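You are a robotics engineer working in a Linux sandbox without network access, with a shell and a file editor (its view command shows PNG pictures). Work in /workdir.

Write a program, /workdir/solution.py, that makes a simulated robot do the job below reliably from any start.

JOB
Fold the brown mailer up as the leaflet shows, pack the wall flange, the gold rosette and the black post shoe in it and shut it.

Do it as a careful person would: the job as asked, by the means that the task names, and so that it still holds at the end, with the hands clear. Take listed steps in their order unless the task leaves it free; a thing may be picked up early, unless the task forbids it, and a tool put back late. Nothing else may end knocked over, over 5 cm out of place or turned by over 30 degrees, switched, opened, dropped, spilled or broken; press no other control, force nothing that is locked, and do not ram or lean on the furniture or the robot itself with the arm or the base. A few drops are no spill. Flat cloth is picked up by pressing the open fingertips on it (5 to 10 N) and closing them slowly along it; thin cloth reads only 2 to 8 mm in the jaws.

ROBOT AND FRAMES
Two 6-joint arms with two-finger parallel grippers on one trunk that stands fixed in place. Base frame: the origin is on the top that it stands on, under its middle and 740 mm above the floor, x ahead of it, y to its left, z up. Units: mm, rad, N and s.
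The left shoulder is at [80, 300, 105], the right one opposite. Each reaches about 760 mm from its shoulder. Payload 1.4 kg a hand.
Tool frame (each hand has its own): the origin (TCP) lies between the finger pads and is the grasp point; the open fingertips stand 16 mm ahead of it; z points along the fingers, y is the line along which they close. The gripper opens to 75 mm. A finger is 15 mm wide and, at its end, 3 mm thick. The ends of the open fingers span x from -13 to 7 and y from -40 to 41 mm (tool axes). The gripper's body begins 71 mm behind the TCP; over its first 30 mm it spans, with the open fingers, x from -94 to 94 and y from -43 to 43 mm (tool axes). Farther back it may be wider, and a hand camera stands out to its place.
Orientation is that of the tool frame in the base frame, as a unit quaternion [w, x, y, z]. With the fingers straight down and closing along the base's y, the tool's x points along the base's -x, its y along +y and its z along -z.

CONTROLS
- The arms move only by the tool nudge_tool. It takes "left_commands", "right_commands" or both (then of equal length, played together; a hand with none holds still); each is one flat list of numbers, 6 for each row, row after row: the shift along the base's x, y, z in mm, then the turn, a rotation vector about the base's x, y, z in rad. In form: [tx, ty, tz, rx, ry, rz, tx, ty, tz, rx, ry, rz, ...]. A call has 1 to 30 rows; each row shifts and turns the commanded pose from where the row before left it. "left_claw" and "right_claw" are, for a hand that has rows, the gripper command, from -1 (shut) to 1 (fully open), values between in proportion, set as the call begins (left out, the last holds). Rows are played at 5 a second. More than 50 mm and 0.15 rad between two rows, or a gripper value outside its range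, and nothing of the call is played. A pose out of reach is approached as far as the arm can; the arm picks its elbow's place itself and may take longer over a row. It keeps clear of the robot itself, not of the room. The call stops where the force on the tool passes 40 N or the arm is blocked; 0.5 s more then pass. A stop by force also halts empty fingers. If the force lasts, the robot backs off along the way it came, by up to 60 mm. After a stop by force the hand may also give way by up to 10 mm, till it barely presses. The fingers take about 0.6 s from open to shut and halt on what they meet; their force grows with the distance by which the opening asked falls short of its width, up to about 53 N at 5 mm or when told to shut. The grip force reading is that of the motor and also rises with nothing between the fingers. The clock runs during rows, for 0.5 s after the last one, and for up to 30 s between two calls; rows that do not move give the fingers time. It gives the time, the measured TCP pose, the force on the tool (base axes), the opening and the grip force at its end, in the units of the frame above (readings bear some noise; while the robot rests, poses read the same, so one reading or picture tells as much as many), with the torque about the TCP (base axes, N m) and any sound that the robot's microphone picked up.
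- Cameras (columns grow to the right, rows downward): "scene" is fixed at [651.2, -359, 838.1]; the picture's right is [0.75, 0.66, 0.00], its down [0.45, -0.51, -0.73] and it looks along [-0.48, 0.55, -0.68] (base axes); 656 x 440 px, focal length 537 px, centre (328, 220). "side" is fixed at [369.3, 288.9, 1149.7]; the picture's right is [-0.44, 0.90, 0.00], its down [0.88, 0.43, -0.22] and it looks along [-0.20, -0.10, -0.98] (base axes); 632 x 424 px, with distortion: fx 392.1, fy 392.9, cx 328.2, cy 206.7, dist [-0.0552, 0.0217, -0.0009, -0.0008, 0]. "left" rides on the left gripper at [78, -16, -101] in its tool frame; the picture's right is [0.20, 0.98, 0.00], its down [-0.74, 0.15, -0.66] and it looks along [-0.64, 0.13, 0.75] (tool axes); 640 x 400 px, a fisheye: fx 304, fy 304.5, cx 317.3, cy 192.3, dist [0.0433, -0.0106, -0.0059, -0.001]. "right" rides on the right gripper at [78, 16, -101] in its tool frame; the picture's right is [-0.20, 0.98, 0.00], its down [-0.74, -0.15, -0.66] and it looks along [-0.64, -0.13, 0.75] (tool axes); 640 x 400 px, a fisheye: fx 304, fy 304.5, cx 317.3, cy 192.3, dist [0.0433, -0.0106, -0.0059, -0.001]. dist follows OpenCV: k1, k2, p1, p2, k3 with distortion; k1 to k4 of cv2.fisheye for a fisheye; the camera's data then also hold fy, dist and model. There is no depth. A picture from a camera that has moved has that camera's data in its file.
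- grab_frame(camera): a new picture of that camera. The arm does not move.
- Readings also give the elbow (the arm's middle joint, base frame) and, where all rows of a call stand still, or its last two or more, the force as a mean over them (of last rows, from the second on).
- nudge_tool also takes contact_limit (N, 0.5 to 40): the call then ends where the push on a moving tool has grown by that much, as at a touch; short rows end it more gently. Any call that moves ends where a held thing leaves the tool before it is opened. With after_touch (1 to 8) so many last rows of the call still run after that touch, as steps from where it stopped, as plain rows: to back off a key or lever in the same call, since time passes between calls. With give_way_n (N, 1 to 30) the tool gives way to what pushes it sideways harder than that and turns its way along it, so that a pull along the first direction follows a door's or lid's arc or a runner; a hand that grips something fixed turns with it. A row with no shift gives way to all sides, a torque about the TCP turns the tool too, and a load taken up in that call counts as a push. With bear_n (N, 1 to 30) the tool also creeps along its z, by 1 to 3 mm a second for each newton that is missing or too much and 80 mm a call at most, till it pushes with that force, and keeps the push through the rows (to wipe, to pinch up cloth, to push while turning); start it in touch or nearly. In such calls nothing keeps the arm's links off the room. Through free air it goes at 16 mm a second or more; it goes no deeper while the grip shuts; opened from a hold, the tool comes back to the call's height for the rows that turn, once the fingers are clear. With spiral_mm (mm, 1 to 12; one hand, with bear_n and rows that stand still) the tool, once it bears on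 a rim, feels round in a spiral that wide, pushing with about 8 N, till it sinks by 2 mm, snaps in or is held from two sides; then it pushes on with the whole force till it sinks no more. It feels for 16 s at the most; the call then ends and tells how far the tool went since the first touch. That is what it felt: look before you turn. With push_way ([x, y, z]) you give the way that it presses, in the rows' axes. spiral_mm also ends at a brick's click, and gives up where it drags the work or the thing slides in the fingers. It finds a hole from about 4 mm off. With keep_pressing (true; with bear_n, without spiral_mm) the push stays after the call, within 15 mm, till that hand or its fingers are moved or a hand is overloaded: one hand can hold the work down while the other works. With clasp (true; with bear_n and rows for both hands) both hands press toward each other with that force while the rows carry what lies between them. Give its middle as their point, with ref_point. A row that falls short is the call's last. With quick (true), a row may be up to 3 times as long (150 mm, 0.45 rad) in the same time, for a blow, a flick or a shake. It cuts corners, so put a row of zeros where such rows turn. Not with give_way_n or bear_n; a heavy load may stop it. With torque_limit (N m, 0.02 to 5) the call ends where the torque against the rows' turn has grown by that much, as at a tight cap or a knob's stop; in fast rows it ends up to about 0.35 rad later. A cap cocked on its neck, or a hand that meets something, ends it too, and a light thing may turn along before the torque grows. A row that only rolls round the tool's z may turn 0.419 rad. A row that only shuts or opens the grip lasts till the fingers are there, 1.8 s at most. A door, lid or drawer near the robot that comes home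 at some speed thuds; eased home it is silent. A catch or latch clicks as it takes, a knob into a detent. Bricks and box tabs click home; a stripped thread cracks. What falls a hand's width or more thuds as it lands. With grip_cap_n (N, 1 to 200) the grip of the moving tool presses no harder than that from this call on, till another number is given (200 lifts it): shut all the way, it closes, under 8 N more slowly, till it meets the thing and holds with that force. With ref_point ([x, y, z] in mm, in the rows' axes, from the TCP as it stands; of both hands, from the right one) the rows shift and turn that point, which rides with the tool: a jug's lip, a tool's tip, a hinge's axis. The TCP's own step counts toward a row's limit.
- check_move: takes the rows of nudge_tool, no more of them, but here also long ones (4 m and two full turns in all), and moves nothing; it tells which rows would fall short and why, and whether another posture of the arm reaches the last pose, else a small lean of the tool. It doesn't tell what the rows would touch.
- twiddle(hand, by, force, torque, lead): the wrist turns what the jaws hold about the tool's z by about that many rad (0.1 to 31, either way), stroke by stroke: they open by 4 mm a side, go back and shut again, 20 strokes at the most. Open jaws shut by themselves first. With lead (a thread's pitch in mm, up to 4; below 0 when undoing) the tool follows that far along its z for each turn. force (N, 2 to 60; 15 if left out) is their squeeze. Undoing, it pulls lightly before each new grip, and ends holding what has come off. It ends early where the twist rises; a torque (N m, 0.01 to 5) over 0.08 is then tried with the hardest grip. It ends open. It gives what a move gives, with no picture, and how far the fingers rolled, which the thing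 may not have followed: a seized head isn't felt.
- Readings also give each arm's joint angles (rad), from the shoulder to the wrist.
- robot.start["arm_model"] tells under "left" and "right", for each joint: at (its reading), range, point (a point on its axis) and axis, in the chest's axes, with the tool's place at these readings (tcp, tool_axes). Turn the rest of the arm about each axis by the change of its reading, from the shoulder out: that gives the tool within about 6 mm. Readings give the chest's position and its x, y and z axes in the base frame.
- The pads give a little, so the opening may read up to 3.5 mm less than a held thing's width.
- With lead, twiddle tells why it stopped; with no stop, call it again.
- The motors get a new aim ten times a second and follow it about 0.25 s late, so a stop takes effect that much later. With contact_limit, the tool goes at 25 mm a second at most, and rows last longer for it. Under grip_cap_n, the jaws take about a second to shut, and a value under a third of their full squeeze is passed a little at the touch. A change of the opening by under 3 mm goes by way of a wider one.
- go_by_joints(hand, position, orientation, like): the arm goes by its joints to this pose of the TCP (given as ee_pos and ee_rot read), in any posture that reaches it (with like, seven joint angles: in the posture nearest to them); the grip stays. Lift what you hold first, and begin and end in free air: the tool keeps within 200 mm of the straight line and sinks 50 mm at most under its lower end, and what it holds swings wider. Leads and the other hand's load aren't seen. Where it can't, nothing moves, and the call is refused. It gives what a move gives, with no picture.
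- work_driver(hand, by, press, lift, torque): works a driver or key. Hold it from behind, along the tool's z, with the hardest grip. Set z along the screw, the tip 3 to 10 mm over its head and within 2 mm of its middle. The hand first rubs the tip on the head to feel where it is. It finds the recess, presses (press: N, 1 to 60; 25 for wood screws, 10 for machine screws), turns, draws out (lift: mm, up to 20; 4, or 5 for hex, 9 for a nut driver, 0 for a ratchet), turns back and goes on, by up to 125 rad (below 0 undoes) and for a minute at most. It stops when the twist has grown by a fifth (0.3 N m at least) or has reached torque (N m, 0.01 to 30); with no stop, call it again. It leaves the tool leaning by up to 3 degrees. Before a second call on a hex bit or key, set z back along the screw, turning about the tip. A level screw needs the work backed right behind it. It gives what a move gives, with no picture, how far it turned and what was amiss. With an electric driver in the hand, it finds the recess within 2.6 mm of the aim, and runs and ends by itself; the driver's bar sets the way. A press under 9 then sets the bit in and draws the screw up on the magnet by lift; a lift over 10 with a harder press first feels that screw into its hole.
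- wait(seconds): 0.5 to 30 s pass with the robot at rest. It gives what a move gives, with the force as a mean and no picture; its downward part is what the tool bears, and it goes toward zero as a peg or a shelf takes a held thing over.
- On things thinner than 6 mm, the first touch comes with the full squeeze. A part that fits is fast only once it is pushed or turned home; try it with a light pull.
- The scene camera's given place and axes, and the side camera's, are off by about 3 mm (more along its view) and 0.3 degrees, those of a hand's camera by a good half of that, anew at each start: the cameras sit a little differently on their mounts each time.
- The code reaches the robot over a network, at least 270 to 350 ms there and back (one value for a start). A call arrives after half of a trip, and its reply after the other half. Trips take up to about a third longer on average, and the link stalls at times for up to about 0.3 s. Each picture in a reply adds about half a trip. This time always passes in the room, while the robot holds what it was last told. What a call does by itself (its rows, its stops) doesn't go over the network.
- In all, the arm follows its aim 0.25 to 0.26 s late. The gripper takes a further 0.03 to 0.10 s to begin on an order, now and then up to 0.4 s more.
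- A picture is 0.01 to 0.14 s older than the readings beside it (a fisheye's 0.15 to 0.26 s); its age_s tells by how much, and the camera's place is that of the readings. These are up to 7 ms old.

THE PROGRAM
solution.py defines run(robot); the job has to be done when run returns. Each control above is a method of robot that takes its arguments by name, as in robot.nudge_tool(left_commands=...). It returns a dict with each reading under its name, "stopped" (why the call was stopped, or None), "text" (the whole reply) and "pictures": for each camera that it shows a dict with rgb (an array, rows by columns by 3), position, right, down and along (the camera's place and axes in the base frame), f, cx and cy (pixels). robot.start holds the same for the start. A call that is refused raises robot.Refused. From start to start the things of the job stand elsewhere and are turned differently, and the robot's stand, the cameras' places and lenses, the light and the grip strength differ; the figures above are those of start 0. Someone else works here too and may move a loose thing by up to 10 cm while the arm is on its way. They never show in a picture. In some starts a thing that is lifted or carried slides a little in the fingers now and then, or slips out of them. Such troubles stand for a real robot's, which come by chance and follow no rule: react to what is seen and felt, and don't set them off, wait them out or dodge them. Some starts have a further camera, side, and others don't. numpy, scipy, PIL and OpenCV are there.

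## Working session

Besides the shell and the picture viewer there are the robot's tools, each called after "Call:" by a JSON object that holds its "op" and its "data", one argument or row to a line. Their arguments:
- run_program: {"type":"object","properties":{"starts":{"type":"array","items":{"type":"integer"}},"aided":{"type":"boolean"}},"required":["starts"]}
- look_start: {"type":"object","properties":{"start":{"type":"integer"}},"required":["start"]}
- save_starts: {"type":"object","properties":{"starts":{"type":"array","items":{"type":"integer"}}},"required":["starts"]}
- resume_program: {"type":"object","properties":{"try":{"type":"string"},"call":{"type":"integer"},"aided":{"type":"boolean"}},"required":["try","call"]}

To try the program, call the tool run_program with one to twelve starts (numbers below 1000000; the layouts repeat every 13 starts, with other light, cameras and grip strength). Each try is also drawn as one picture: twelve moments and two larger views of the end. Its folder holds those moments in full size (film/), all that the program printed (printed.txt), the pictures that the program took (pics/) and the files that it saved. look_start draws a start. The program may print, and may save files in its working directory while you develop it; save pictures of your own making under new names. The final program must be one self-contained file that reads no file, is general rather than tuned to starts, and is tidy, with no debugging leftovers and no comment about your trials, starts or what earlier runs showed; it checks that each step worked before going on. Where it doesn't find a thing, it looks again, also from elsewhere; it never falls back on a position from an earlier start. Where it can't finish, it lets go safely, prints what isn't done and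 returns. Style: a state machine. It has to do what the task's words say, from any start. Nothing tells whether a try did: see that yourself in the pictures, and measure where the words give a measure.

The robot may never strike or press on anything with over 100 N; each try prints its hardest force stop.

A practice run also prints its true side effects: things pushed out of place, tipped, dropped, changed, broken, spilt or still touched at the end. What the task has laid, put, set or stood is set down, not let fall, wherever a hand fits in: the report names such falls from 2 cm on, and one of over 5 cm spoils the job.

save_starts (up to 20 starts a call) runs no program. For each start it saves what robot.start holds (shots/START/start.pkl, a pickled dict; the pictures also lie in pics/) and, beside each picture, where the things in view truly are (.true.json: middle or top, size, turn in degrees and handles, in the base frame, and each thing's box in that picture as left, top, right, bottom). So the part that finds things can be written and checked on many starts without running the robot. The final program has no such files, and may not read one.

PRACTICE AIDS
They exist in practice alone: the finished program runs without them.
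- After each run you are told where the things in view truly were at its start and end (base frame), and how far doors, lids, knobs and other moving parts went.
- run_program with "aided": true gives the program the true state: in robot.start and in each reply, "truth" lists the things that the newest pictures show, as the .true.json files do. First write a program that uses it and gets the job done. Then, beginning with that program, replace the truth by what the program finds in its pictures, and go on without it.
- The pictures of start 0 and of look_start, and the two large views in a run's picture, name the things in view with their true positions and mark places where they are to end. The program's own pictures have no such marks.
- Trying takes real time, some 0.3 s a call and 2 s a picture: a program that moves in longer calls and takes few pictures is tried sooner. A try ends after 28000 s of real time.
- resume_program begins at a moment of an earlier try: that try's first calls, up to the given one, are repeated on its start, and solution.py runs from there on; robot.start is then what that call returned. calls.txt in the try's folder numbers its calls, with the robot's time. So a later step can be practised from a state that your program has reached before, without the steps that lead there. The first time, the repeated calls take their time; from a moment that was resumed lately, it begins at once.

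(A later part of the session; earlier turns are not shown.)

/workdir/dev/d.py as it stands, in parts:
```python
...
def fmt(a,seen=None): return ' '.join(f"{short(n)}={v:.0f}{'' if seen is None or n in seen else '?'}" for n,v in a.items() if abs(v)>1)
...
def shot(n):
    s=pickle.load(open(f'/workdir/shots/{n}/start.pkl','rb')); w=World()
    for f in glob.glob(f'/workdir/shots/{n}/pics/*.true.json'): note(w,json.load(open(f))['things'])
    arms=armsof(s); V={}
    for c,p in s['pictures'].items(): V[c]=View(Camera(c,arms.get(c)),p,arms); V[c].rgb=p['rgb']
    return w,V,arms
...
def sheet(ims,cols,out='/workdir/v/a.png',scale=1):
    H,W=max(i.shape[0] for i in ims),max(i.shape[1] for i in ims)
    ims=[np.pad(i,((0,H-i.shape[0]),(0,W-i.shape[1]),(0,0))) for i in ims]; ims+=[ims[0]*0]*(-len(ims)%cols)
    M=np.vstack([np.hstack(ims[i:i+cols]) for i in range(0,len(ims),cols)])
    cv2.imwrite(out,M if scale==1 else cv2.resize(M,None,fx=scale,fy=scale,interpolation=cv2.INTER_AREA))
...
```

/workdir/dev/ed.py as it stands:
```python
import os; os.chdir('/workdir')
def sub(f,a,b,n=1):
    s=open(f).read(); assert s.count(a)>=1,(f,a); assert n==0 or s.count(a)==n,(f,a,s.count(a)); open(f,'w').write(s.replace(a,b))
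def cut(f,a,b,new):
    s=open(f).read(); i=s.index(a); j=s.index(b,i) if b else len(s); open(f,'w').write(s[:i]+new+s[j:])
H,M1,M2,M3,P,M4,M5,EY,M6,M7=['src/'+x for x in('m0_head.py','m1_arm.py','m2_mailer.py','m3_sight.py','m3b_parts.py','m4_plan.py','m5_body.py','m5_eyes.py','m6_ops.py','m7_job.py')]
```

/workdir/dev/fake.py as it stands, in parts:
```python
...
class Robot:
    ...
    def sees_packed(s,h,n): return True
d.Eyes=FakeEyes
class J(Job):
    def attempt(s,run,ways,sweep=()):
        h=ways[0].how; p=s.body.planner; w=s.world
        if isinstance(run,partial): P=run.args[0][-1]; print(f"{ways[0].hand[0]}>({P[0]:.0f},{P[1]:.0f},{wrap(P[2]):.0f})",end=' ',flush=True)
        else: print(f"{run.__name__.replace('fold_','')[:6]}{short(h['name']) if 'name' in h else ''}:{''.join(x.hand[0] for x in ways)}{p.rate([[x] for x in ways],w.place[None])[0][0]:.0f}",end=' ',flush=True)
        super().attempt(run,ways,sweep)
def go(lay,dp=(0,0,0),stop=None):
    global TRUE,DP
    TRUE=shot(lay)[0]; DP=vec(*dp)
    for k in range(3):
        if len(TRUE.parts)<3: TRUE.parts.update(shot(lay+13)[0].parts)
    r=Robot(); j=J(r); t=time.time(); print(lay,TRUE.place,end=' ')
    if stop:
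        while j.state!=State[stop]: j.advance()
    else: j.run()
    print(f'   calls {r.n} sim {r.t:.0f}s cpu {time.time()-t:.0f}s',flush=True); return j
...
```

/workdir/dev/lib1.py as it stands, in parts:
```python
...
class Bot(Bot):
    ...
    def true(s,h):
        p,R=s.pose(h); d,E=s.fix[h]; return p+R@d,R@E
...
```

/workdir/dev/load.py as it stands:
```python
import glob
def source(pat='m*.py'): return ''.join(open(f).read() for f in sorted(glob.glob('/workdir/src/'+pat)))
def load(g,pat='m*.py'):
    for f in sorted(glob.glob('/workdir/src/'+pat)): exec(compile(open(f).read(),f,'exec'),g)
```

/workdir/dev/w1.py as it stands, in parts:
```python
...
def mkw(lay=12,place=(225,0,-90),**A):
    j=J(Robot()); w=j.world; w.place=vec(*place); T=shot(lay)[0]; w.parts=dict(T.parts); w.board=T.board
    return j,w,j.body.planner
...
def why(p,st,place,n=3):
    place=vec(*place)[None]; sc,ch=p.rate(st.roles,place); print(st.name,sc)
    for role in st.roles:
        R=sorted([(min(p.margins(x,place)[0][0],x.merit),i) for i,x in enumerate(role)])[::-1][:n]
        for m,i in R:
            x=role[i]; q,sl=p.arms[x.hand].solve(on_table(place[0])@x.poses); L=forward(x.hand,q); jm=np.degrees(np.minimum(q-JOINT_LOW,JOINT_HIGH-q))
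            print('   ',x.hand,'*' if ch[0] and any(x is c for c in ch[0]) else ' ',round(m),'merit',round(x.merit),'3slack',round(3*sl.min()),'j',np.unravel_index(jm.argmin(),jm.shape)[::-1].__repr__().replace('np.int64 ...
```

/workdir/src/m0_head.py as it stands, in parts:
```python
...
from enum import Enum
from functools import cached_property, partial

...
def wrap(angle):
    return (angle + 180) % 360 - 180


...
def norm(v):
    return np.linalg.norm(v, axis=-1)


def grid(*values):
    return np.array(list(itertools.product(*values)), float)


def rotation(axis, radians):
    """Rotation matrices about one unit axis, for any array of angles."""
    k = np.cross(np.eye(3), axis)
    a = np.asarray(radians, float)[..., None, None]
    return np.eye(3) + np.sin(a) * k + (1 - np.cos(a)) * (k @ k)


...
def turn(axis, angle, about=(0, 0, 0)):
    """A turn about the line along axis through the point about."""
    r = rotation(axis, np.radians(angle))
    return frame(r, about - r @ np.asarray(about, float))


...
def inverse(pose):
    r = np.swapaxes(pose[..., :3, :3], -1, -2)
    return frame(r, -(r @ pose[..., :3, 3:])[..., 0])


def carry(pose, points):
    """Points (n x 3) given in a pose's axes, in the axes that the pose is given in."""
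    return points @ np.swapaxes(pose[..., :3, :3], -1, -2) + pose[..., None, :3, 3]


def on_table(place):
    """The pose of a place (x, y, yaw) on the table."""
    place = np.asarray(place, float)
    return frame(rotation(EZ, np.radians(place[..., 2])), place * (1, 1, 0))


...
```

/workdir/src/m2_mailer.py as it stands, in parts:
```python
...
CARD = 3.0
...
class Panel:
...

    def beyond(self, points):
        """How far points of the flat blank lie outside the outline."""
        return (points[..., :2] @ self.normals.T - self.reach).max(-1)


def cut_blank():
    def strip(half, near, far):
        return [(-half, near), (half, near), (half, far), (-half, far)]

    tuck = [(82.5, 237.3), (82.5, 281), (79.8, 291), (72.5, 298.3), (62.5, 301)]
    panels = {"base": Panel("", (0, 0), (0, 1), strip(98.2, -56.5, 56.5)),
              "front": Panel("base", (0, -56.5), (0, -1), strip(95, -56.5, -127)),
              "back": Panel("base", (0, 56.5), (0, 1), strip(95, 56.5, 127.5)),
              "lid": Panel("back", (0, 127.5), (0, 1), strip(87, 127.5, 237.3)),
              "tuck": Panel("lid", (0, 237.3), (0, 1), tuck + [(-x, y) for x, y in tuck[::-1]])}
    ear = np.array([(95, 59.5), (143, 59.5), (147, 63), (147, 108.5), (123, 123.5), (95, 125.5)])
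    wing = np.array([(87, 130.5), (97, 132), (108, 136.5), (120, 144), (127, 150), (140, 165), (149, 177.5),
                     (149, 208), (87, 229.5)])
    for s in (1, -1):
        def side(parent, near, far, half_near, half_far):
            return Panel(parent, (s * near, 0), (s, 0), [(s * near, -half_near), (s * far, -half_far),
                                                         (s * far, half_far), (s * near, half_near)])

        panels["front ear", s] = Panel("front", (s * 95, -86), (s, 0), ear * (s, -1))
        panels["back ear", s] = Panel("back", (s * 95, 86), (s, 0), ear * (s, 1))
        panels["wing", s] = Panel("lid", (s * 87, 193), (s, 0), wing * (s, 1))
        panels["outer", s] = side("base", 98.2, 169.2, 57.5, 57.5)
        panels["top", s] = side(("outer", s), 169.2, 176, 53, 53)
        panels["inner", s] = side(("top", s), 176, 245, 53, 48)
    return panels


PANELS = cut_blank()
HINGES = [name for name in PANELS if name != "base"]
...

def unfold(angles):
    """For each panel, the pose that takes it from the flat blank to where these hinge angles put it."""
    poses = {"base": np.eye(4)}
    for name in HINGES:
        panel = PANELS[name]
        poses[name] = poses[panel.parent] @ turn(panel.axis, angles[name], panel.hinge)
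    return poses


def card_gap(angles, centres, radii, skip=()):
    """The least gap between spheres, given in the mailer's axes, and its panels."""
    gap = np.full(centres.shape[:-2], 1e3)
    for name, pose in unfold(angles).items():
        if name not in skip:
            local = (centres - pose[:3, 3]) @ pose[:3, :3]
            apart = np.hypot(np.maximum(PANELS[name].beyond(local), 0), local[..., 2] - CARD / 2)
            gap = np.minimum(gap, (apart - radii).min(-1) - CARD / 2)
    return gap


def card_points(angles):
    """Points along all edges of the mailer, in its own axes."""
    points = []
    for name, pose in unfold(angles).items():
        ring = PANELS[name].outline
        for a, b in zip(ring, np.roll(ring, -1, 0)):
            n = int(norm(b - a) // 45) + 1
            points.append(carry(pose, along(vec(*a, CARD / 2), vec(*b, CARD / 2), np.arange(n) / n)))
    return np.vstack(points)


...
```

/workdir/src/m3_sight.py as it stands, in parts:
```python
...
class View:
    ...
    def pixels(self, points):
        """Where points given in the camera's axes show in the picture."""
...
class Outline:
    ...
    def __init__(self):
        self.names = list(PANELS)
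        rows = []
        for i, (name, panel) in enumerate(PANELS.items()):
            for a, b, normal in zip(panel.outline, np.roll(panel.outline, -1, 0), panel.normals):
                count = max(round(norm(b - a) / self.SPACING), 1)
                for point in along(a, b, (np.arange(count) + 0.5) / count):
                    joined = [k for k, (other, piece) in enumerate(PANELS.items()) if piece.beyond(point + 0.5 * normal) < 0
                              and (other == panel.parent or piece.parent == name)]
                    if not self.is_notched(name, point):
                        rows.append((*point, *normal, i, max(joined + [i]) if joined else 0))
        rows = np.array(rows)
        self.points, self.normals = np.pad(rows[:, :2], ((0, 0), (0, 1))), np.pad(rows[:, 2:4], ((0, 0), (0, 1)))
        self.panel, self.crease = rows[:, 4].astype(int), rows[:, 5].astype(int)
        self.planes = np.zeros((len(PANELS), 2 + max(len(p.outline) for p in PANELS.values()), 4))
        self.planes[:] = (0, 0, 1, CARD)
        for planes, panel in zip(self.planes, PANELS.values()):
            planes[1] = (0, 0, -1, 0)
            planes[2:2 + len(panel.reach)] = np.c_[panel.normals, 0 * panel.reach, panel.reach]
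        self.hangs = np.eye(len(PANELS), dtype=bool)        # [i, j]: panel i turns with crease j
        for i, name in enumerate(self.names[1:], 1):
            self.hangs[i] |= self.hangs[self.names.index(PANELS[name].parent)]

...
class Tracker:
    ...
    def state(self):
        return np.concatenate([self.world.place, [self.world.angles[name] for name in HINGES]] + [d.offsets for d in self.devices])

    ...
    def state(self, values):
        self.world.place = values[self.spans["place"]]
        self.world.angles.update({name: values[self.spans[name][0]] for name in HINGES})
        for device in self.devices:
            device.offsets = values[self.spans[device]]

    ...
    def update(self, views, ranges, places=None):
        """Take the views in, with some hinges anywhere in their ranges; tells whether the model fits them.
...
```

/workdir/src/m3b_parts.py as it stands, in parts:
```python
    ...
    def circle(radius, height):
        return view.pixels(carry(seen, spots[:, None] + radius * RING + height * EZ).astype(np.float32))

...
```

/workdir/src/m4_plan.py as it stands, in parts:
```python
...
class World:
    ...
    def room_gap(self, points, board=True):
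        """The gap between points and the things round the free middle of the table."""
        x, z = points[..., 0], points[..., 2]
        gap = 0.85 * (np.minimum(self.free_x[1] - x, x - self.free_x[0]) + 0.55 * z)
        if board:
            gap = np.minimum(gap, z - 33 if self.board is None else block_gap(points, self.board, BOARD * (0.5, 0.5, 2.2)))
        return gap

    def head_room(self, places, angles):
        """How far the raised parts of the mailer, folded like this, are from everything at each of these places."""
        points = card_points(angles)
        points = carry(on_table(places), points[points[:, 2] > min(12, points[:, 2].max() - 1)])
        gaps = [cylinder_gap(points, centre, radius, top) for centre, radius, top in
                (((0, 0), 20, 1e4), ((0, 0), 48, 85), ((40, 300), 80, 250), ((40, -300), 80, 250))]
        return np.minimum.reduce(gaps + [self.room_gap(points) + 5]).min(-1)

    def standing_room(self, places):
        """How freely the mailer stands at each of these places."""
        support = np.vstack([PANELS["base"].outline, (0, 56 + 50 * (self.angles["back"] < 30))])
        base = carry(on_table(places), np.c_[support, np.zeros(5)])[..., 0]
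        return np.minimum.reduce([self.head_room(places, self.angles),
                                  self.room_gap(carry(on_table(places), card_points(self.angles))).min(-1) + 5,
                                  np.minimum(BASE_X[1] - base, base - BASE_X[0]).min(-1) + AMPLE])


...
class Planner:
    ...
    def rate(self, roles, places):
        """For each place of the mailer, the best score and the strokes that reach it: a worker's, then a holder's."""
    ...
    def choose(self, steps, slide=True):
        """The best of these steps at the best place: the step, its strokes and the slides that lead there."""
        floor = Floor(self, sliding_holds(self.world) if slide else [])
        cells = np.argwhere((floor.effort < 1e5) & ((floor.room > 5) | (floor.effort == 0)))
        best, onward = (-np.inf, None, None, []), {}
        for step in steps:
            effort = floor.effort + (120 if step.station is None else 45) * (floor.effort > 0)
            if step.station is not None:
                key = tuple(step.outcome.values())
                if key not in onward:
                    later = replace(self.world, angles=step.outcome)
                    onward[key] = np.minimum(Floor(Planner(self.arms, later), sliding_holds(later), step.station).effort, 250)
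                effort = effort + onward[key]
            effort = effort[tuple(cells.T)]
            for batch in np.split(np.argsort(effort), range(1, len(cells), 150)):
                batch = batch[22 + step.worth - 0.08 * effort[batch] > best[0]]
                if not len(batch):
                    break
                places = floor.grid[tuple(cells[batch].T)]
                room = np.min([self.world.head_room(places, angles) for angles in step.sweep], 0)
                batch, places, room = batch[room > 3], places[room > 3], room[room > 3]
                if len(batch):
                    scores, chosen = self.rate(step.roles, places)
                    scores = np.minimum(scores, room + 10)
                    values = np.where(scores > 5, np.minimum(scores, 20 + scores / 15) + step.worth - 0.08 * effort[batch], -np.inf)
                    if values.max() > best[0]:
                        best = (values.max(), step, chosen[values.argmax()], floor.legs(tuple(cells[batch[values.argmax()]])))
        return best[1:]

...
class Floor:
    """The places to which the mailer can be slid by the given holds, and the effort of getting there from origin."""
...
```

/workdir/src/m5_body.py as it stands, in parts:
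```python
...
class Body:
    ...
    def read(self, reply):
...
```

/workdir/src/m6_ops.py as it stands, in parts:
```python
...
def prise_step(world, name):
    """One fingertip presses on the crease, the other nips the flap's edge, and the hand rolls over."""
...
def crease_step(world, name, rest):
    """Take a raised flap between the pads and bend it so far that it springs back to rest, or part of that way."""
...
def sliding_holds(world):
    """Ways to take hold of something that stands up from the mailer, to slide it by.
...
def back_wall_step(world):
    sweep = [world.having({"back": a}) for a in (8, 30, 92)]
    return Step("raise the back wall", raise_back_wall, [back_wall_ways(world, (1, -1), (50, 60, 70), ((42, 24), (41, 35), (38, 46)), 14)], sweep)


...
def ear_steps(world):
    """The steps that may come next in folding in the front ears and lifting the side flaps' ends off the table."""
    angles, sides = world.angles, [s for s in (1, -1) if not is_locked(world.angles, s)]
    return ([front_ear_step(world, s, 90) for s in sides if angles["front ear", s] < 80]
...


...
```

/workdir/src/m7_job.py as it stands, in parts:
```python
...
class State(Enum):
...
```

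```bash
cd /workdir/dev; python3 - <<'E'
from ed import *
sub(H,'''    k = np.cross(np.eye(3), axis)
''','''    x, y, z = axis
    k = np.array([[0, -z, y], [z, 0, -x], [-y, x, 0]])
''')
sub(H,'''def grid(*values):''','''def cross(a, b):
    return a[..., [1, 2, 0]] * b[..., [2, 0, 1]] - a[..., [2, 0, 1]] * b[..., [1, 2, 0]]


def grid(*values):''')
sub(H,'return np.linalg.norm(v, axis=-1)','return np.sqrt(np.einsum("...i,...i", v, v))')
sub(H,'import cached_property, partial','import cached_property, lru_cache, partial')
for f in (H,M1,M2,M3,M6): sub(f,'np.cross(','cross(',0)
cut(M2,'    def beyond(self','def cut_blank','''    def beyond(self, points):
        """How far points of the flat blank lie outside the outline."""
        return (np.inner(self.normals, points[..., :2]).T - self.reach).max(-1).T


''')
cut(M2,'def unfold(angles):','def card_points','''def unfold(angles):
    """For each panel, the pose that takes it from the flat blank to where these hinge angles put it."""
    return panel_poses(tuple(angles[name] for name in HINGES))


@lru_cache(500)
def panel_poses(angles):
    poses = {"base": np.eye(4)}
    for name, angle in zip(HINGES, angles):
        panel = PANELS[name]
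        poses[name] = poses[panel.parent] @ turn(panel.axis, angle, panel.hinge)
    return poses


def card_gap(angles, centres, radii, skip=()):
    """The least gap between spheres, given in the mailer's axes, and its panels."""
    points, gap = centres.reshape(-1, 3).T, 1e3
    for name, pose in unfold(angles).items():
        if name not in skip:
            panel, local = PANELS[name], pose[:3, :3].T @ (points - pose[:3, 3:])
            beyond = (panel.normals @ local[:2] - panel.reach[:, None]).max(0, initial=0)
            gap = np.minimum(gap, beyond ** 2 + (local[2] - CARD / 2) ** 2)
    return (np.sqrt(gap).reshape(centres.shape[:-1]) - radii).min(-1) - CARD / 2


''')
sub(M2,'gap = centres.reshape(-1, 3).T, 1e3','gap = np.ascontiguousarray(centres.reshape(-1, 3).T), 1e6')
cut(M2,'    def beyond(self','def cut_blank','''    def covers(self, point):
        return (self.normals @ point < self.reach).all()


''')
sub(M3,'piece.beyond(point + 0.5 * normal) < 0','piece.covers(point + 0.5 * normal)')
s=open('dev/fake.py').read()
s=s.replace('''class J(Job):
''','''class J(Job):
    def advance(s):
        old=s.state; super().advance()
        if s.state!=old: print('|',end=' '); pickle.dump((s.world,s.state,s.packed),open(f'/tmp/fk_{s.lay}_{s.state.name}.pkl','wb'))
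''').replace("r=Robot(); j=J(r); t=time.time(); print(lay,TRUE.place,end=' ')","""r=Robot(); j=J(r); j.lay=lay; t=time.time(); print(lay,TRUE.place,end=' ')
    if os.environ.get('FROM'):
        j.advance(); w,j.state,j.packed=pickle.load(open(f"/tmp/fk_{lay}_{os.environ['FROM']}.pkl",'rb')); j.world.__dict__.update(w.__dict__)
    stop=stop or os.environ.get('TO')""").replace("while j.state!=State[stop]: j.advance()","while j.state!=State[stop] and j.setbacks<1: j.advance()").replace("d.Eyes=FakeEyes","d.Eyes=FakeEyes; d.MOST_SETBACKS=0")
open('dev/fake.py','w').write(s)
E
grep -n "beyond" ../src/*.py | cut -c1-120; export OMP_NUM_THREADS=1 OPENBLAS_NUM_THREADS=1; (timeout 550 python3 -m cProfile -o /tmp/prof fake.py 12 > /tmp/f1.txt 2>&1 &  timeout 550 python3 fake.py 7 > /tmp/f2.txt 2>&1; wait); cat /tmp/f1.txt /tmp/f2.txt; python3 -c "
import pstats; pstats.Stats('/tmp/prof').sort_stats('tottime').print_stats(14)" | cut -c1-110 | sed 's,/workdir/src/,,' | tail -17
```

```text
../src/m1_arm.py:8:SAG = np.radians([0, 0.065, 0.065, 0.45, 0.45, 0])      # give beyond the encoders, per N m of weight
../src/m2_mailer.py:88:            beyond = (panel.normals @ local[:2] - panel.reach[:, None]).max(0, initial=0)
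../src/m2_mailer.py:89:            gap = np.minimum(gap, beyond ** 2 + (local[2] - CARD / 2) ** 2)
../src/m4_plan.py:5:AMPLE = 25.0        # a margin (mm) beyond which more is no better
../src/m5_body.py:43:        """The soft joints push as hard as their aim lies beyond where they are."""
12 [132. -75. -97.] | | priseLBe:r27 priseRBe:r25 creaseLBe:l17 l>(168,-108,-133) prisefront:r27 l>(168,-75,-133) creasefront:l15 l>(186,-75,-145) creasefront:r20 l>(114,-9,-85) creaseLBe:r19 creaseRBe:r17 creaseRBe:l19 | raise_RBe:r15 | l>(225,0,-90) | l>(225,-33,-78) front_RFe:rl23 front_LFe:lr20 front_RFe:rl13 priseLi:l19 front_LFe:lr12 priseRi:r20 | l>(225,33,-78) roll_i:rl15 l>(225,-66,-102) roll_i:lr15 | l>(225,0,-90) | pack:r19 pack:r20 pack:r18 | l>(225,-66,-102) lid_fltuck:lr28 l>(243,33,-90) lid_flRw:rl10 l>(243,0,-90) lid_flLw:lr9 | bring_Rw:rl23 | tuck_i:lr25 | | The mailer is folded, packed and shut.
   calls 558 sim 1267s cpu 159s
7 [ 115. -113.  -91.] | | priseLBe:r27 priseRBe:r18 creaseLBe:l15 l>(169,-80,-139) prisefront:r27 creasefront:l15 creasefront:r11 l>(133,-14,-91) creaseLBe:r19 creaseRBe:r19 creaseRBe:l19 | raise_RBe:r15 | l>(225,0,-90) | l>(225,-33,-78) front_RFe:rl23 front_LFe:lr20 front_RFe:rl13 priseLi:l19 front_LFe:lr12 priseRi:r20 | l>(225,33,-78) roll_i:rl15 l>(225,-66,-102) roll_i:lr15 | l>(225,0,-90) | pack:r19 pack:r20 pack:r18 | l>(225,66,-78) lid_fltuck:rl28 lid_flRw:rl10 l>(243,0,-90) lid_flLw:lr9 | bring_Rw:rl23 | tuck_i:rl25 | | The mailer is folded, packed and shut.
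   calls 524 sim 1199s cpu 130s
   ncalls  tottime  percall  cumtime  percall filename:lineno(function)
    58813   31.567    0.001   38.621    0.001 m2_mailer.py:82(card_gap)
  1624104   20.677    0.000   20.677    0.000 {method 'reduce' of 'numpy.ufunc' objects}
       61   18.139    0.297   68.073    1.116 m4_plan.py:258(__init__)
    45240   10.854    0.000   10.854    0.000 m0_head.py:134(cylinder_gap)
   290038    9.145    0.000   10.954    0.000 m0_head.py:72(rotation)
   402706    6.517    0.000    6.517    0.000 m0_head.py:64(cross)
    10107    6.282    0.001   17.714    0.002 m0_head.py:140(block_gap)
    22108    5.636    0.000   10.217    0.000 m1_arm.py:58(backward)
   109021    5.211    0.000    5.520    0.000 m0_head.py:111(carry)
    30400    4.524    0.000   11.803    0.000 m1_arm.py:38(forward)
     2863    4.345    0.002    4.852    0.002 m1_arm.py:138(arms_gap)
   106851    2.571    0.000    2.571    0.000 {built-in method numpy._core._multiarray_umath.c_einsum}
    10382    2.505    0.000   14.311    0.001 m1_arm.py:125(body_gap)
    10941    2.468    0.000   20.182    0.002 m4_plan.py:39(room_gap)
```

```bash
cd /workdir/dev; cat > w2.py <<'E'
from w1 import *
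j,w,p=mkw(); M=MAIN_STATION
W=pickle.load(open('/tmp/fk_12_EARS.pkl','rb'))[0]; w.__dict__.update(W.__dict__); print(w.place,fmt(w.angles),w.standing_room(w.place[None]))
S=ear_steps(w); print([p.rate(s.roles,w.place[None])[0] for s in S],[w.head_room(w.place[None],a) for a in S[0].sweep]); st,ch,legs=p.choose(S); print([l[1] for l in legs])
F=Floor(p,sliding_holds(w)); print(np.sort(F.effort.ravel())[:10],F.grid[F.start])
E
python3 w2.py
```

```text
[225.   0. -90.] front=93 back=47 RBe=90 LBe=91 [35.5]
[array([10.3]), array([10.3])] [array([78.9]), array([78.9]), array([78.9])]
[array([[225.,   0., -90.],
       [225., -33., -78.]])]
[ 0.  14.5 14.5 14.9 14.9 15.  15.  15.  15.  15. ] [225.   0. -90.]
```

```bash
cd /workdir/dev; sed -i 's/(120 if step.station/(155 if step.station/' ../src/m4_plan.py; export OMP_NUM_THREADS=1 OPENBLAS_NUM_THREADS=1; (FROM=EARS timeout 550 python3 fake.py 12 > /tmp/f1.txt 2>&1 &  timeout 550 python3 fake.py 8 > /tmp/f2.txt 2>&1; wait); cat /tmp/f1.txt /tmp/f2.txt; cat > w2.py <<'E'
from w1 import *
j,w,p=mkw(8)
W=pickle.load(open('/tmp/fk_8_BACK_WALL.pkl','rb'))[0]; w.__dict__.update(W.__dict__); print(w.place,fmt(w.angles),w.standing_room(w.place[None]))
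F=Floor(p,sliding_holds(w)); print(F.grid[:,0,0,0],F.grid[0,:,0,1]); yaw=wrap(F.grid[0,0,:,2])
st=back_wall_step(w); G=F.grid.reshape(-1,3); ok=(F.room>4).ravel(); sc=np.zeros(len(G)); room=np.min([w.head_room(G,a) for a in st.sweep],0); ok&=room>3; sc[ok]=np.minimum(p.rate(st.roles,G[ok])[0],room[ok]+10); sc=sc.reshape(F.room.shape)
print('yaw ',*[f'{y:4.0f}' for y in F.grid[0,:,0,1]])
for k in np.argsort(yaw): print(f'{yaw[k]:4.0f}',*[('  '+('E' if (F.effort[:,i,k]<1e5).any() else '.' if (F.room[:,i,k]>4).any() else ' ')+('*' if sc[:,i,k].max()>5 else ' ')) for i in range(sc.shape[1])])
E
python3 w2.py
```

```text
12 [132. -75. -97.] | front_LFe:lr10 front_LFe:lr13 priseRi:r20 front_RFe:rl10 front_RFe:rl13 priseLi:l20 | roll_i:rl14 roll_i:lr14 | | pack:r19 pack:r20 pack:r18 | l>(225,66,-78) lid_fltuck:rl28 lid_flRw:rl10 l>(243,0,-90) lid_flLw:lr9 | bring_Rw:rl23 | tuck_i:lr25 | | The mailer is folded, packed and shut.
   calls 317 sim 709s cpu 58s
8 [ 136.  109. -100.] | | priseLBe:l27 creaseLBe:l19 l>(154,307,176) prisefront:l27 r>(190,109,140) creasefront:l20 creasefront:r17 l>(190,43,32) priseRBe:l27 creaseRBe:l20 l>(208,43,68) creaseLBe:l10 | Setback in raising the back wall: there is no way to raise the back wall.
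Stopped: too much went wrong in raising the back wall. Not done: raising the back wall; sliding the mailer to where both hands reach it; folding in the front ears; rolling in the side walls; packing the parts; folding the tuck flap and the wings; bringing the wings in; shutting the lid; checking that the mailer stays shut
   calls 146 sim 341s cpu 40s
[208.  43.  68.] front=93 RBe=91 LBe=91 [10.1]
[100. 118. 136. 154. 172. 190. 208. 226. 244. 262.] [-320. -287. -254. -221. -188. -155. -122.  -89.  -56.  -23.   10.   43.   76.  109.  142.  175.  208.  241.  274.  307.]
yaw  -320 -287 -254 -221 -188 -155 -122  -89  -56  -23   10   43   76  109  142  175  208  241  274  307
-172                                                                                                    
-160                                                                                                    
-148                                                                                                    
-136                                                                                   .                
-124                                                                              .*                    
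-112                                                                                                    
-100                                                                                                    
 -88                                                                                                    
 -76                                                          .    .                                    
 -64                                                                                                    
 -52                                                                                                    
 -40                                                                    .    .                          
 -28                                                               .    .    .    .                     
 -16                                                               .    .                               
  -4                                                                    .                               
   8                                                E    E                                              
  20                                                E    E    E    E    E                               
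  32                                                E    E    E    E    E    E    E                     
  44                                                          E    E    E    E    E    E                
  56                                      E    E    E    E    E    E    E    E    E    E    E           
  68                                 E    E    E    E    E    E    E    E    E    E    E    E    E      
  80                                      E    E    E    E    E    E    E                   E    E      
  92        .                                       E    E    E                   .              E    E 
 104        .                                                                                           
 116                                                                              .                     
 128                                                                         .    .                     
 140                                                                    .              .                
 152                                                                                                    
 164                                                                                                    
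 176                                                                                                    
```

```bash
cd /workdir/dev; cat > w3.py <<'E'
from d import *
ims=[]
for n in (8,11):
    w,V,arms=shot(n)
    for c,sc in (('side',2.4),('scene',2)):
        v=V[c]; im=cv2.resize(v.rgb[:,:,::-1],None,fx=sc,fy=sc,interpolation=cv2.INTER_CUBIC)
        def dots(P,col):
            for u in v.pixels(carry(inverse(v.pose),P)): cv2.circle(im,tuple(((u+.5)*sc).round().astype(int)),2,col,-1)
        for y in (300,-300): dots(vec(40,y,0)+80*RING,(0,255,0))
        dots(48*RING,(0,255,0)); dots(grid([436],range(-400,401,20),[0]),(0,0,255)); dots(grid([292],range(-400,401,20),[0]),(255,0,0))
        u=v.pixels(carry(inverse(v.pose),vec(230,30,0)[None]))[0]*sc
        ims.append(cv2.getRectSubPix(im,(800,600),tuple(u)))
sheet(ims,2)
import json
for n in (7,8,11,12,0,1,3,9):
    L={}
    for f in glob.glob(f'/workdir/shots/{n}/pics/*.true.json'):
        for t in json.load(open(f))['things']:
            if 'leaflet' in t['name']: L=t
    print(n,{k:v for k,v in L.items() if k in('centre','size','yaw')})
E
python3 w3.py
```

```text
7 {'centre': [532.0, -117.0, 133.0], 'size': [420.0, 193.0, 265.0], 'yaw': -90.0}
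8 {'centre': [538.0, 112.0, 133.0], 'size': [420.0, 193.0, 265.0], 'yaw': -87.0}
11 {'centre': [540.0, 131.0, 133.0], 'size': [420.0, 193.0, 265.0], 'yaw': -89.0}
12 {'centre': [540.0, -106.0, 133.0], 'size': [420.0, 193.0, 265.0], 'yaw': -89.0}
0 {}
1 {}
3 {}
9 {}
```

View /workdir/v/a.png

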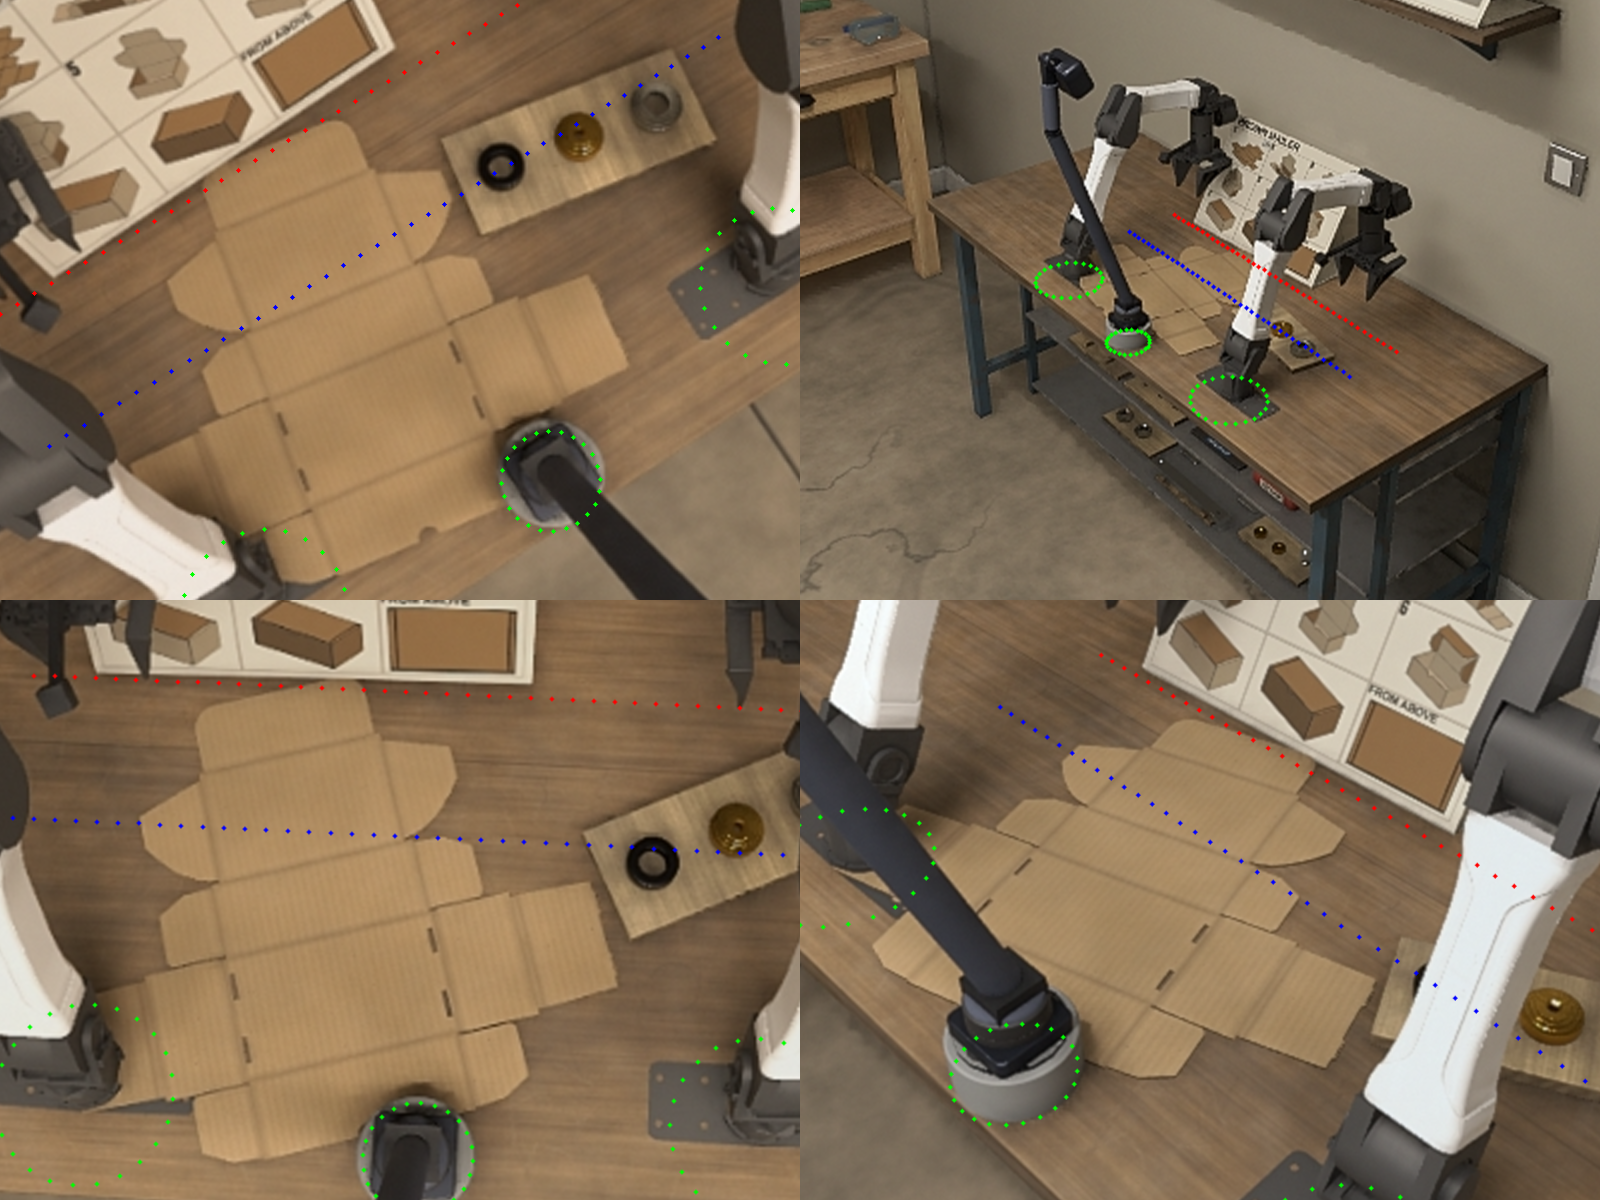

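```bash
cd /workdir/dev; python3 - <<'E'
from ed import *
sub(M4,'((40, 300), 80, 250), ((40, -300), 80, 250))','((55, 300), 62, 250), ((55, -300), 62, 250))')
E
cat > w2.py <<'E'
from w1 import *
lay=int(sys.argv[1]); j,w,p=mkw(lay); w.place=shot(lay)[0].place
def fmap(st,F):
    G=F.grid.reshape(-1,3); sc=np.zeros(len(G)); room=np.min([w.head_room(G,a) for a in st.sweep],0); ok=(F.room>4).ravel()&(room>3); sc[ok]=np.minimum(p.rate(st.roles,G[ok])[0],room[ok]+10); return sc.reshape(F.room.shape)
w.angles.update({('back ear',1):90,('back ear',-1):90}); F=Floor(p,sliding_holds(w)); A=fmap(prise_step(w,'front'),F); w.angles['front']=24; B=fmap(crease_step(w,'front',93),F); w.angles['front']=62; B2=fmap(crease_step(w,'front',93),F)
w.angles['front']=92; F2=Floor(p,sliding_holds(w)); C=fmap(back_wall_step(w),F2); yaw=wrap(F.grid[0,0,:,2]); Y=F.grid[0,:,0,1]; I=np.flatnonzero(Y>-60)
print('yaw ',*[f'{Y[i]:6.0f}' for i in I])
for k in np.argsort(yaw):
    print(f'{yaw[k]:4.0f}',*[(('E' if (F.effort[:,i,k]<1e5).any() else '.' if (F.room[:,i,k]>4).any() else ' ')+''.join(c if M[:,i,k].max()>5 else ' ' for c,M in(('p',A),('c',B),('C',B2)))+('o' if (F2.room[:,i,k]>4).any() else ' ')+('*' if C[:,i,k].max()>5 else ' ')) for i in I])
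E
python3 w2.py 8
```

```text
yaw     -56    -23     10     43     76    109    142    175    208    241    274    307
-172                                                         E      E      E      Ep    
-160                                                         E      E      E      E     
-148                                                         E      E   o* E      E     
-136                                                  E      E   o  E   o* E      E     
-124                                           E      E   o* E      E      E      E     
-112                                           E      E      E      E      E      E     
-100                                    E      E      E      E      E      E      E     
 -88                             E   o  E      E      E      E      E      E      E     
 -76                      E   o  E   o  E   o  E      E      E      E      E      E     
 -64                                           E   o  E      E      E      E      E     
 -52                                           E      Ep  o  Ep     E      E      E     
 -40                                    EpcCo  Epc o  Ep  o  Ep     Ep     E      E     
 -28                             E   o  EpcCo  EpcCo  Epc o  Ep  o  Ep     Ep     E     
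 -16                             E   o  E   o  E      E      E      E      Ep     E     
  -4                   o  E      E      E   o                                     Ep    
   8            o      o  Ep     E      E                                         E     
  20            o      o  Epc o  Epc o  Epc o  Epc o                                    
  32            o      o  Epc o  Epc o  Epc o  Epc o  Epc o  .pc o                      
  44                      Epc o  Epc o  Epc o  Epc o  Epc o  Epc o  .pc o               
  56     o      o      o      o  Epc o  Epc o  Epc o  Epc o  Epc o  Epc o  .pc o        
  68     o* .pc o      o      o      o  Epc o  Epc o  Epc o  Epc o  Epc o  Epc o        
  80     o      o      o      o      o  EpcCo  E      EpcCo  EpcCo  Epc o  Epc o  Epc o 
  92            o      o      o         E      Epc o  EpcCo  E      Epc o  Epc o  Epc o 
 104                                                  E                           Epc o 
 116                                           Ep     EpcCo                       .   o 
 128                                           EpcCo  Epc o  Epc o                      
 140                                    EpcCo  Ep     Ep     Ep  o                      
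 152                                    E   o  E      E      E      Ep                  
 164                                           E      E      E      E      E            
 176                                                  E      E      E      E            
```

```bash
cd /workdir/dev; cat > w4.py <<'E'
from w1 import *
j,w,p=mkw(8); w.angles.update({('back ear',1):90,('back ear',-1):90,'front':92})
X,Y,T=np.arange(110,216,7),np.arange(20,200,12),np.arange(-112,-10,6); G=grid(X,Y,T); st=back_wall_step(w)
stand=w.standing_room(G); room=np.min([w.head_room(G,a) for a in st.sweep],0); ok=stand>-3; sc=np.zeros(len(G)); sc[ok]=p.rate(st.roles,G[ok])[0]
sh=(len(X),len(Y),len(T)); stand,room,sc=(a.reshape(sh) for a in(stand,room,sc))
print('stand/room/score'); print('    ',*[f'{y:9}' for y in Y])
for k,t in enumerate(T):
    o=[]
    for i in range(len(Y)):
        m=np.minimum(np.minimum(stand[:,i,k],room[:,i,k]),sc[:,i,k])+.01*stand[:,i,k]; x=m.argmax()
        o.append(f'{stand[x,i,k]:3.0f}{min(room[x,i,k],99):3.0f}{sc[x,i,k]:3.0f}' if stand[:,i,k].max()>-3 else ' '*9)
    print(f'{t:4}',*o)
for P in ((130,70,-80),(180,100,-34)): why(p,st,P,4)
E
python3 w4.py
```

```text
stand/room/score
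            20        32        44        56        68        80        92       104       116       128       140       152       164       176       188
-112                                                                                                                 0  0  2   4  4  8   1  7 14   1  5 14
-106                                                                                  -3 -3  0            -2 -2  0  -2  3  0  -2  1  8                    
-100                                                              -2 -2  0   1  1  0  -2 -1  0                                                            
 -94                                                     5  4  0   3  3  0  -3 -3  0                                                                      
 -88                                 2  1  3  12 12  0  13 13  0   3  3  0                                                                                
 -82             0 -0 14  10 10 10  10 22 10  10 28  8  10 20  0  11 11  0  -1 -1  0                                                                      
 -76  -0  7 10   2 14  7   4 15  7   6 19  8   8 23  8  10 24  7  12 23  5  13 13  0   2  2  0                                                            
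 -70                                                                                            -6 -6  0  -5 -5  0                                        
 -64                                                                                            -5  6  0  -2 -2  3  -7 -7  0  -9 -9  0 -15-15  0          
 -58                                                                                            -8  2  0  -6 -0  0  -4 -3  0  -9 -9  0  -6-12  0 -18-18  0
 -52                                                                                           -11  8  0  -3 -1 15  -3 -2 16  -4 -4  0  -6-10  0  -9-13  0
 -46                                                                                            -2  3  8  -2 -1 11  -2 -3 14  -2 -3 16  -3 -3  0  -8 -8  0
 -40                                                               6 17  0   6 17  0  12  4  0   0  7  1   0  1  5   0 -3 10   0 -4 13   0 -3 16  -2 -2 16
 -34                                 1 12  0   3 18  0  12 24  0  19 25  0  22 11  0  25  0  0   8  2  0   2 -0  0  -4  0  0  -4 -3  0  -4 -4  0  -4 -2  0
 -28                       3 11  0  12 20  0  18 10  0  26  1  0  26  0  0  26  2  0  26  5  0   8  2  0   2 -3  0  -4 -6  0 -11 -6  0 -11 -9  0 -11 -9  0
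 -22  -3  2  0   3  3  0   8  7  0   9  3  0   3  5  0   3  1  0   3 -1  0   3 -0  0   3  3  0   3  7  0   3 -3  0  -9 -6  0 -15-10  0 -15-16  0 -15-20  0
 -16                      -6 -0  0  -6 -3  0  -6 -6  0  -6-10  0 -12 -6  0 -12 -8  0 -12 -6  0  -6 -9  0  -6 -4  0  -0 -4  0 -12-11  0 -18-17  0 -18-25  0
raise the back wall [14.]
    left * 12 merit 13 3slack 15 j ((3), (0)) body 15 room 28 {'opening': 24, 'lean': 44, 'swing': 60, 'up': 35}
    left   6 merit 6 3slack 18 j ((3), (0)) body 14 room 27 {'opening': 24, 'lean': 44, 'swing': 60, 'up': 24}
    left   5 merit 5 3slack 35 j ((3), (0)) body 14 room 26 {'opening': 24, 'lean': 44, 'swing': 50, 'up': 24}
    left   1 merit 14 3slack 9 j ((3), (0)) body 0 room 29 {'opening': 24, 'lean': 52, 'swing': 70, 'up': 46}
raise the back wall [0.]
    left   -16 merit -16 3slack -3 j ((3), (5)) body 89 room 13 {'opening': 24, 'lean': 52, 'swing': 70, 'up': 46}
    left   -17 merit -17 3slack 20 j ((3), (4)) body 87 room 19 {'opening': 24, 'lean': 44, 'swing': 70, 'up': 35}
    left   -17 merit -17 3slack 36 j ((3), (3)) body 88 room 23 {'opening': 24, 'lean': 38, 'swing': 70, 'up': 24}
    left   -17 merit -17 3slack 28 j ((3), (5)) body 90 room 33 {'opening': 24, 'lean': 38, 'swing': 70, 'up': 46}
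```

```bash
cd /workdir/dev; python3 - <<'E'
from ed import *
cut(M4,'        points = carry(on_table(places), points[points','    def standing_room','''        points = carry(on_table(places), points[points[:, 2] > min(12, points[:, 2].max() - 1)])
        x, y, z = points[..., 0], points[..., 1], points[0, :, 2]
        pole = np.hypot(x, y) - np.interp(z, (48, 55, 85, 95), (48, 36, 36, 20))
        arms = np.hypot(x - 55, np.abs(y) - 300) - np.interp(z, (58, 75), (45, 62))
        return np.minimum.reduce([pole, arms, self.room_gap(points) + 5]).min(-1)

''')
E
python3 w2.py 8 | head -18;  export OMP_NUM_THREADS=1 OPENBLAS_NUM_THREADS=1; (timeout 550 python3 fake.py 11 > /tmp/f1.txt 2>&1 &  timeout 550 python3 fake.py 8 > /tmp/f2.txt 2>&1; wait); cat /tmp/f1.txt /tmp/f2.txt
```

```text
yaw     -56    -23     10     43     76    109    142    175    208    241    274    307
-172                                                         E      E      E      Ep    
-160                                                         E      E      E      Ep    
-148                                                         E      E   o* E      E     
-136                                                  E      E   o  E   o* E      E     
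-124                                           E      E   o* E   o  E      E      E     
-112                                           E      E      E      E      E      E     
-100                                    E      E      E      E      E      E      E     
 -88                             E   o  E      E      E      E      E      E      E     
 -76                      E   o  E   o  E   o  E   o  E      E      E      E      E     
 -64                                           E   o  E      E      E      E      E     
 -52                                           E      Ep  o  Ep     Ep     E      E     
 -40                                    EpcCo  Epc o  Epc o  Ep  o  Ep     Ep     E     
 -28                             E   o  EpcCo  EpcCo  Epc o  Ep  o  Ep     Ep     E     
 -16                             E   o  E   o  Epc o  Epc o  E      E      Ep     Ep    
  -4                   o  E      E      E   o  Epc o  E      E      E      Ep  o  Ep    
   8            o      o  Ep     E      E      E   o                              Ep  o 
  20            o      o  Epc o  Epc o  Epc o  Epc o  Epc o  .pc o                      
11 [140.  79. -74.] | | priseRBe:l27 priseLBe:l25 creaseRBe:r15 r>(176,112,-38) prisefront:l27 creasefront:r15 r>(176,46,-38) creasefront:l16 r>(122,13,-86) creaseRBe:l19 creaseLBe:l17 creaseLBe:r19 | raise_LBe:l15 | r>(212,46,-110) | front_LFe:lr24 front_RFe:rl23 front_LFe:lr13 front_RFe:rl12 priseLi:l20 priseRi:r12 | l>(230,145,-74) roll_i:rl14 l>(230,-20,-98) roll_i:lr15 | | pack:r19 pack:r20 pack:r6 | lid_fltuck:lr24 lid_flRw:rl9 lid_flLw:lr9 | bring_Rw:rl20 | tuck_i:rl25 | | The mailer is folded, packed and shut.
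   calls 489 sim 1116s cpu 129s
8 [ 136.  109. -100.] | | priseLBe:l27 creaseLBe:l19 l>(136,274,176) r>(208,241,104) prisefront:l27 r>(190,109,140) creasefront:l20 creasefront:r17 r>(172,76,-16) priseRBe:l27 l>(190,43,32) creaseRBe:l20 l>(100,43,-76) creaseLBe:r16 Setback in folding up the front wall and the back ears: a pose is out of reach.
Stopped: too much went wrong in folding up the front wall and the back ears. Not done: folding up the front wall and the back ears; raising the back wall; sliding the mailer to where both hands reach it; folding in the front ears; rolling in the side walls; packing the parts; folding the tuck flap and the wings; bringing the wings in; shutting the lid; checking that the mailer stays shut
   calls 168 sim 402s cpu 58s
```

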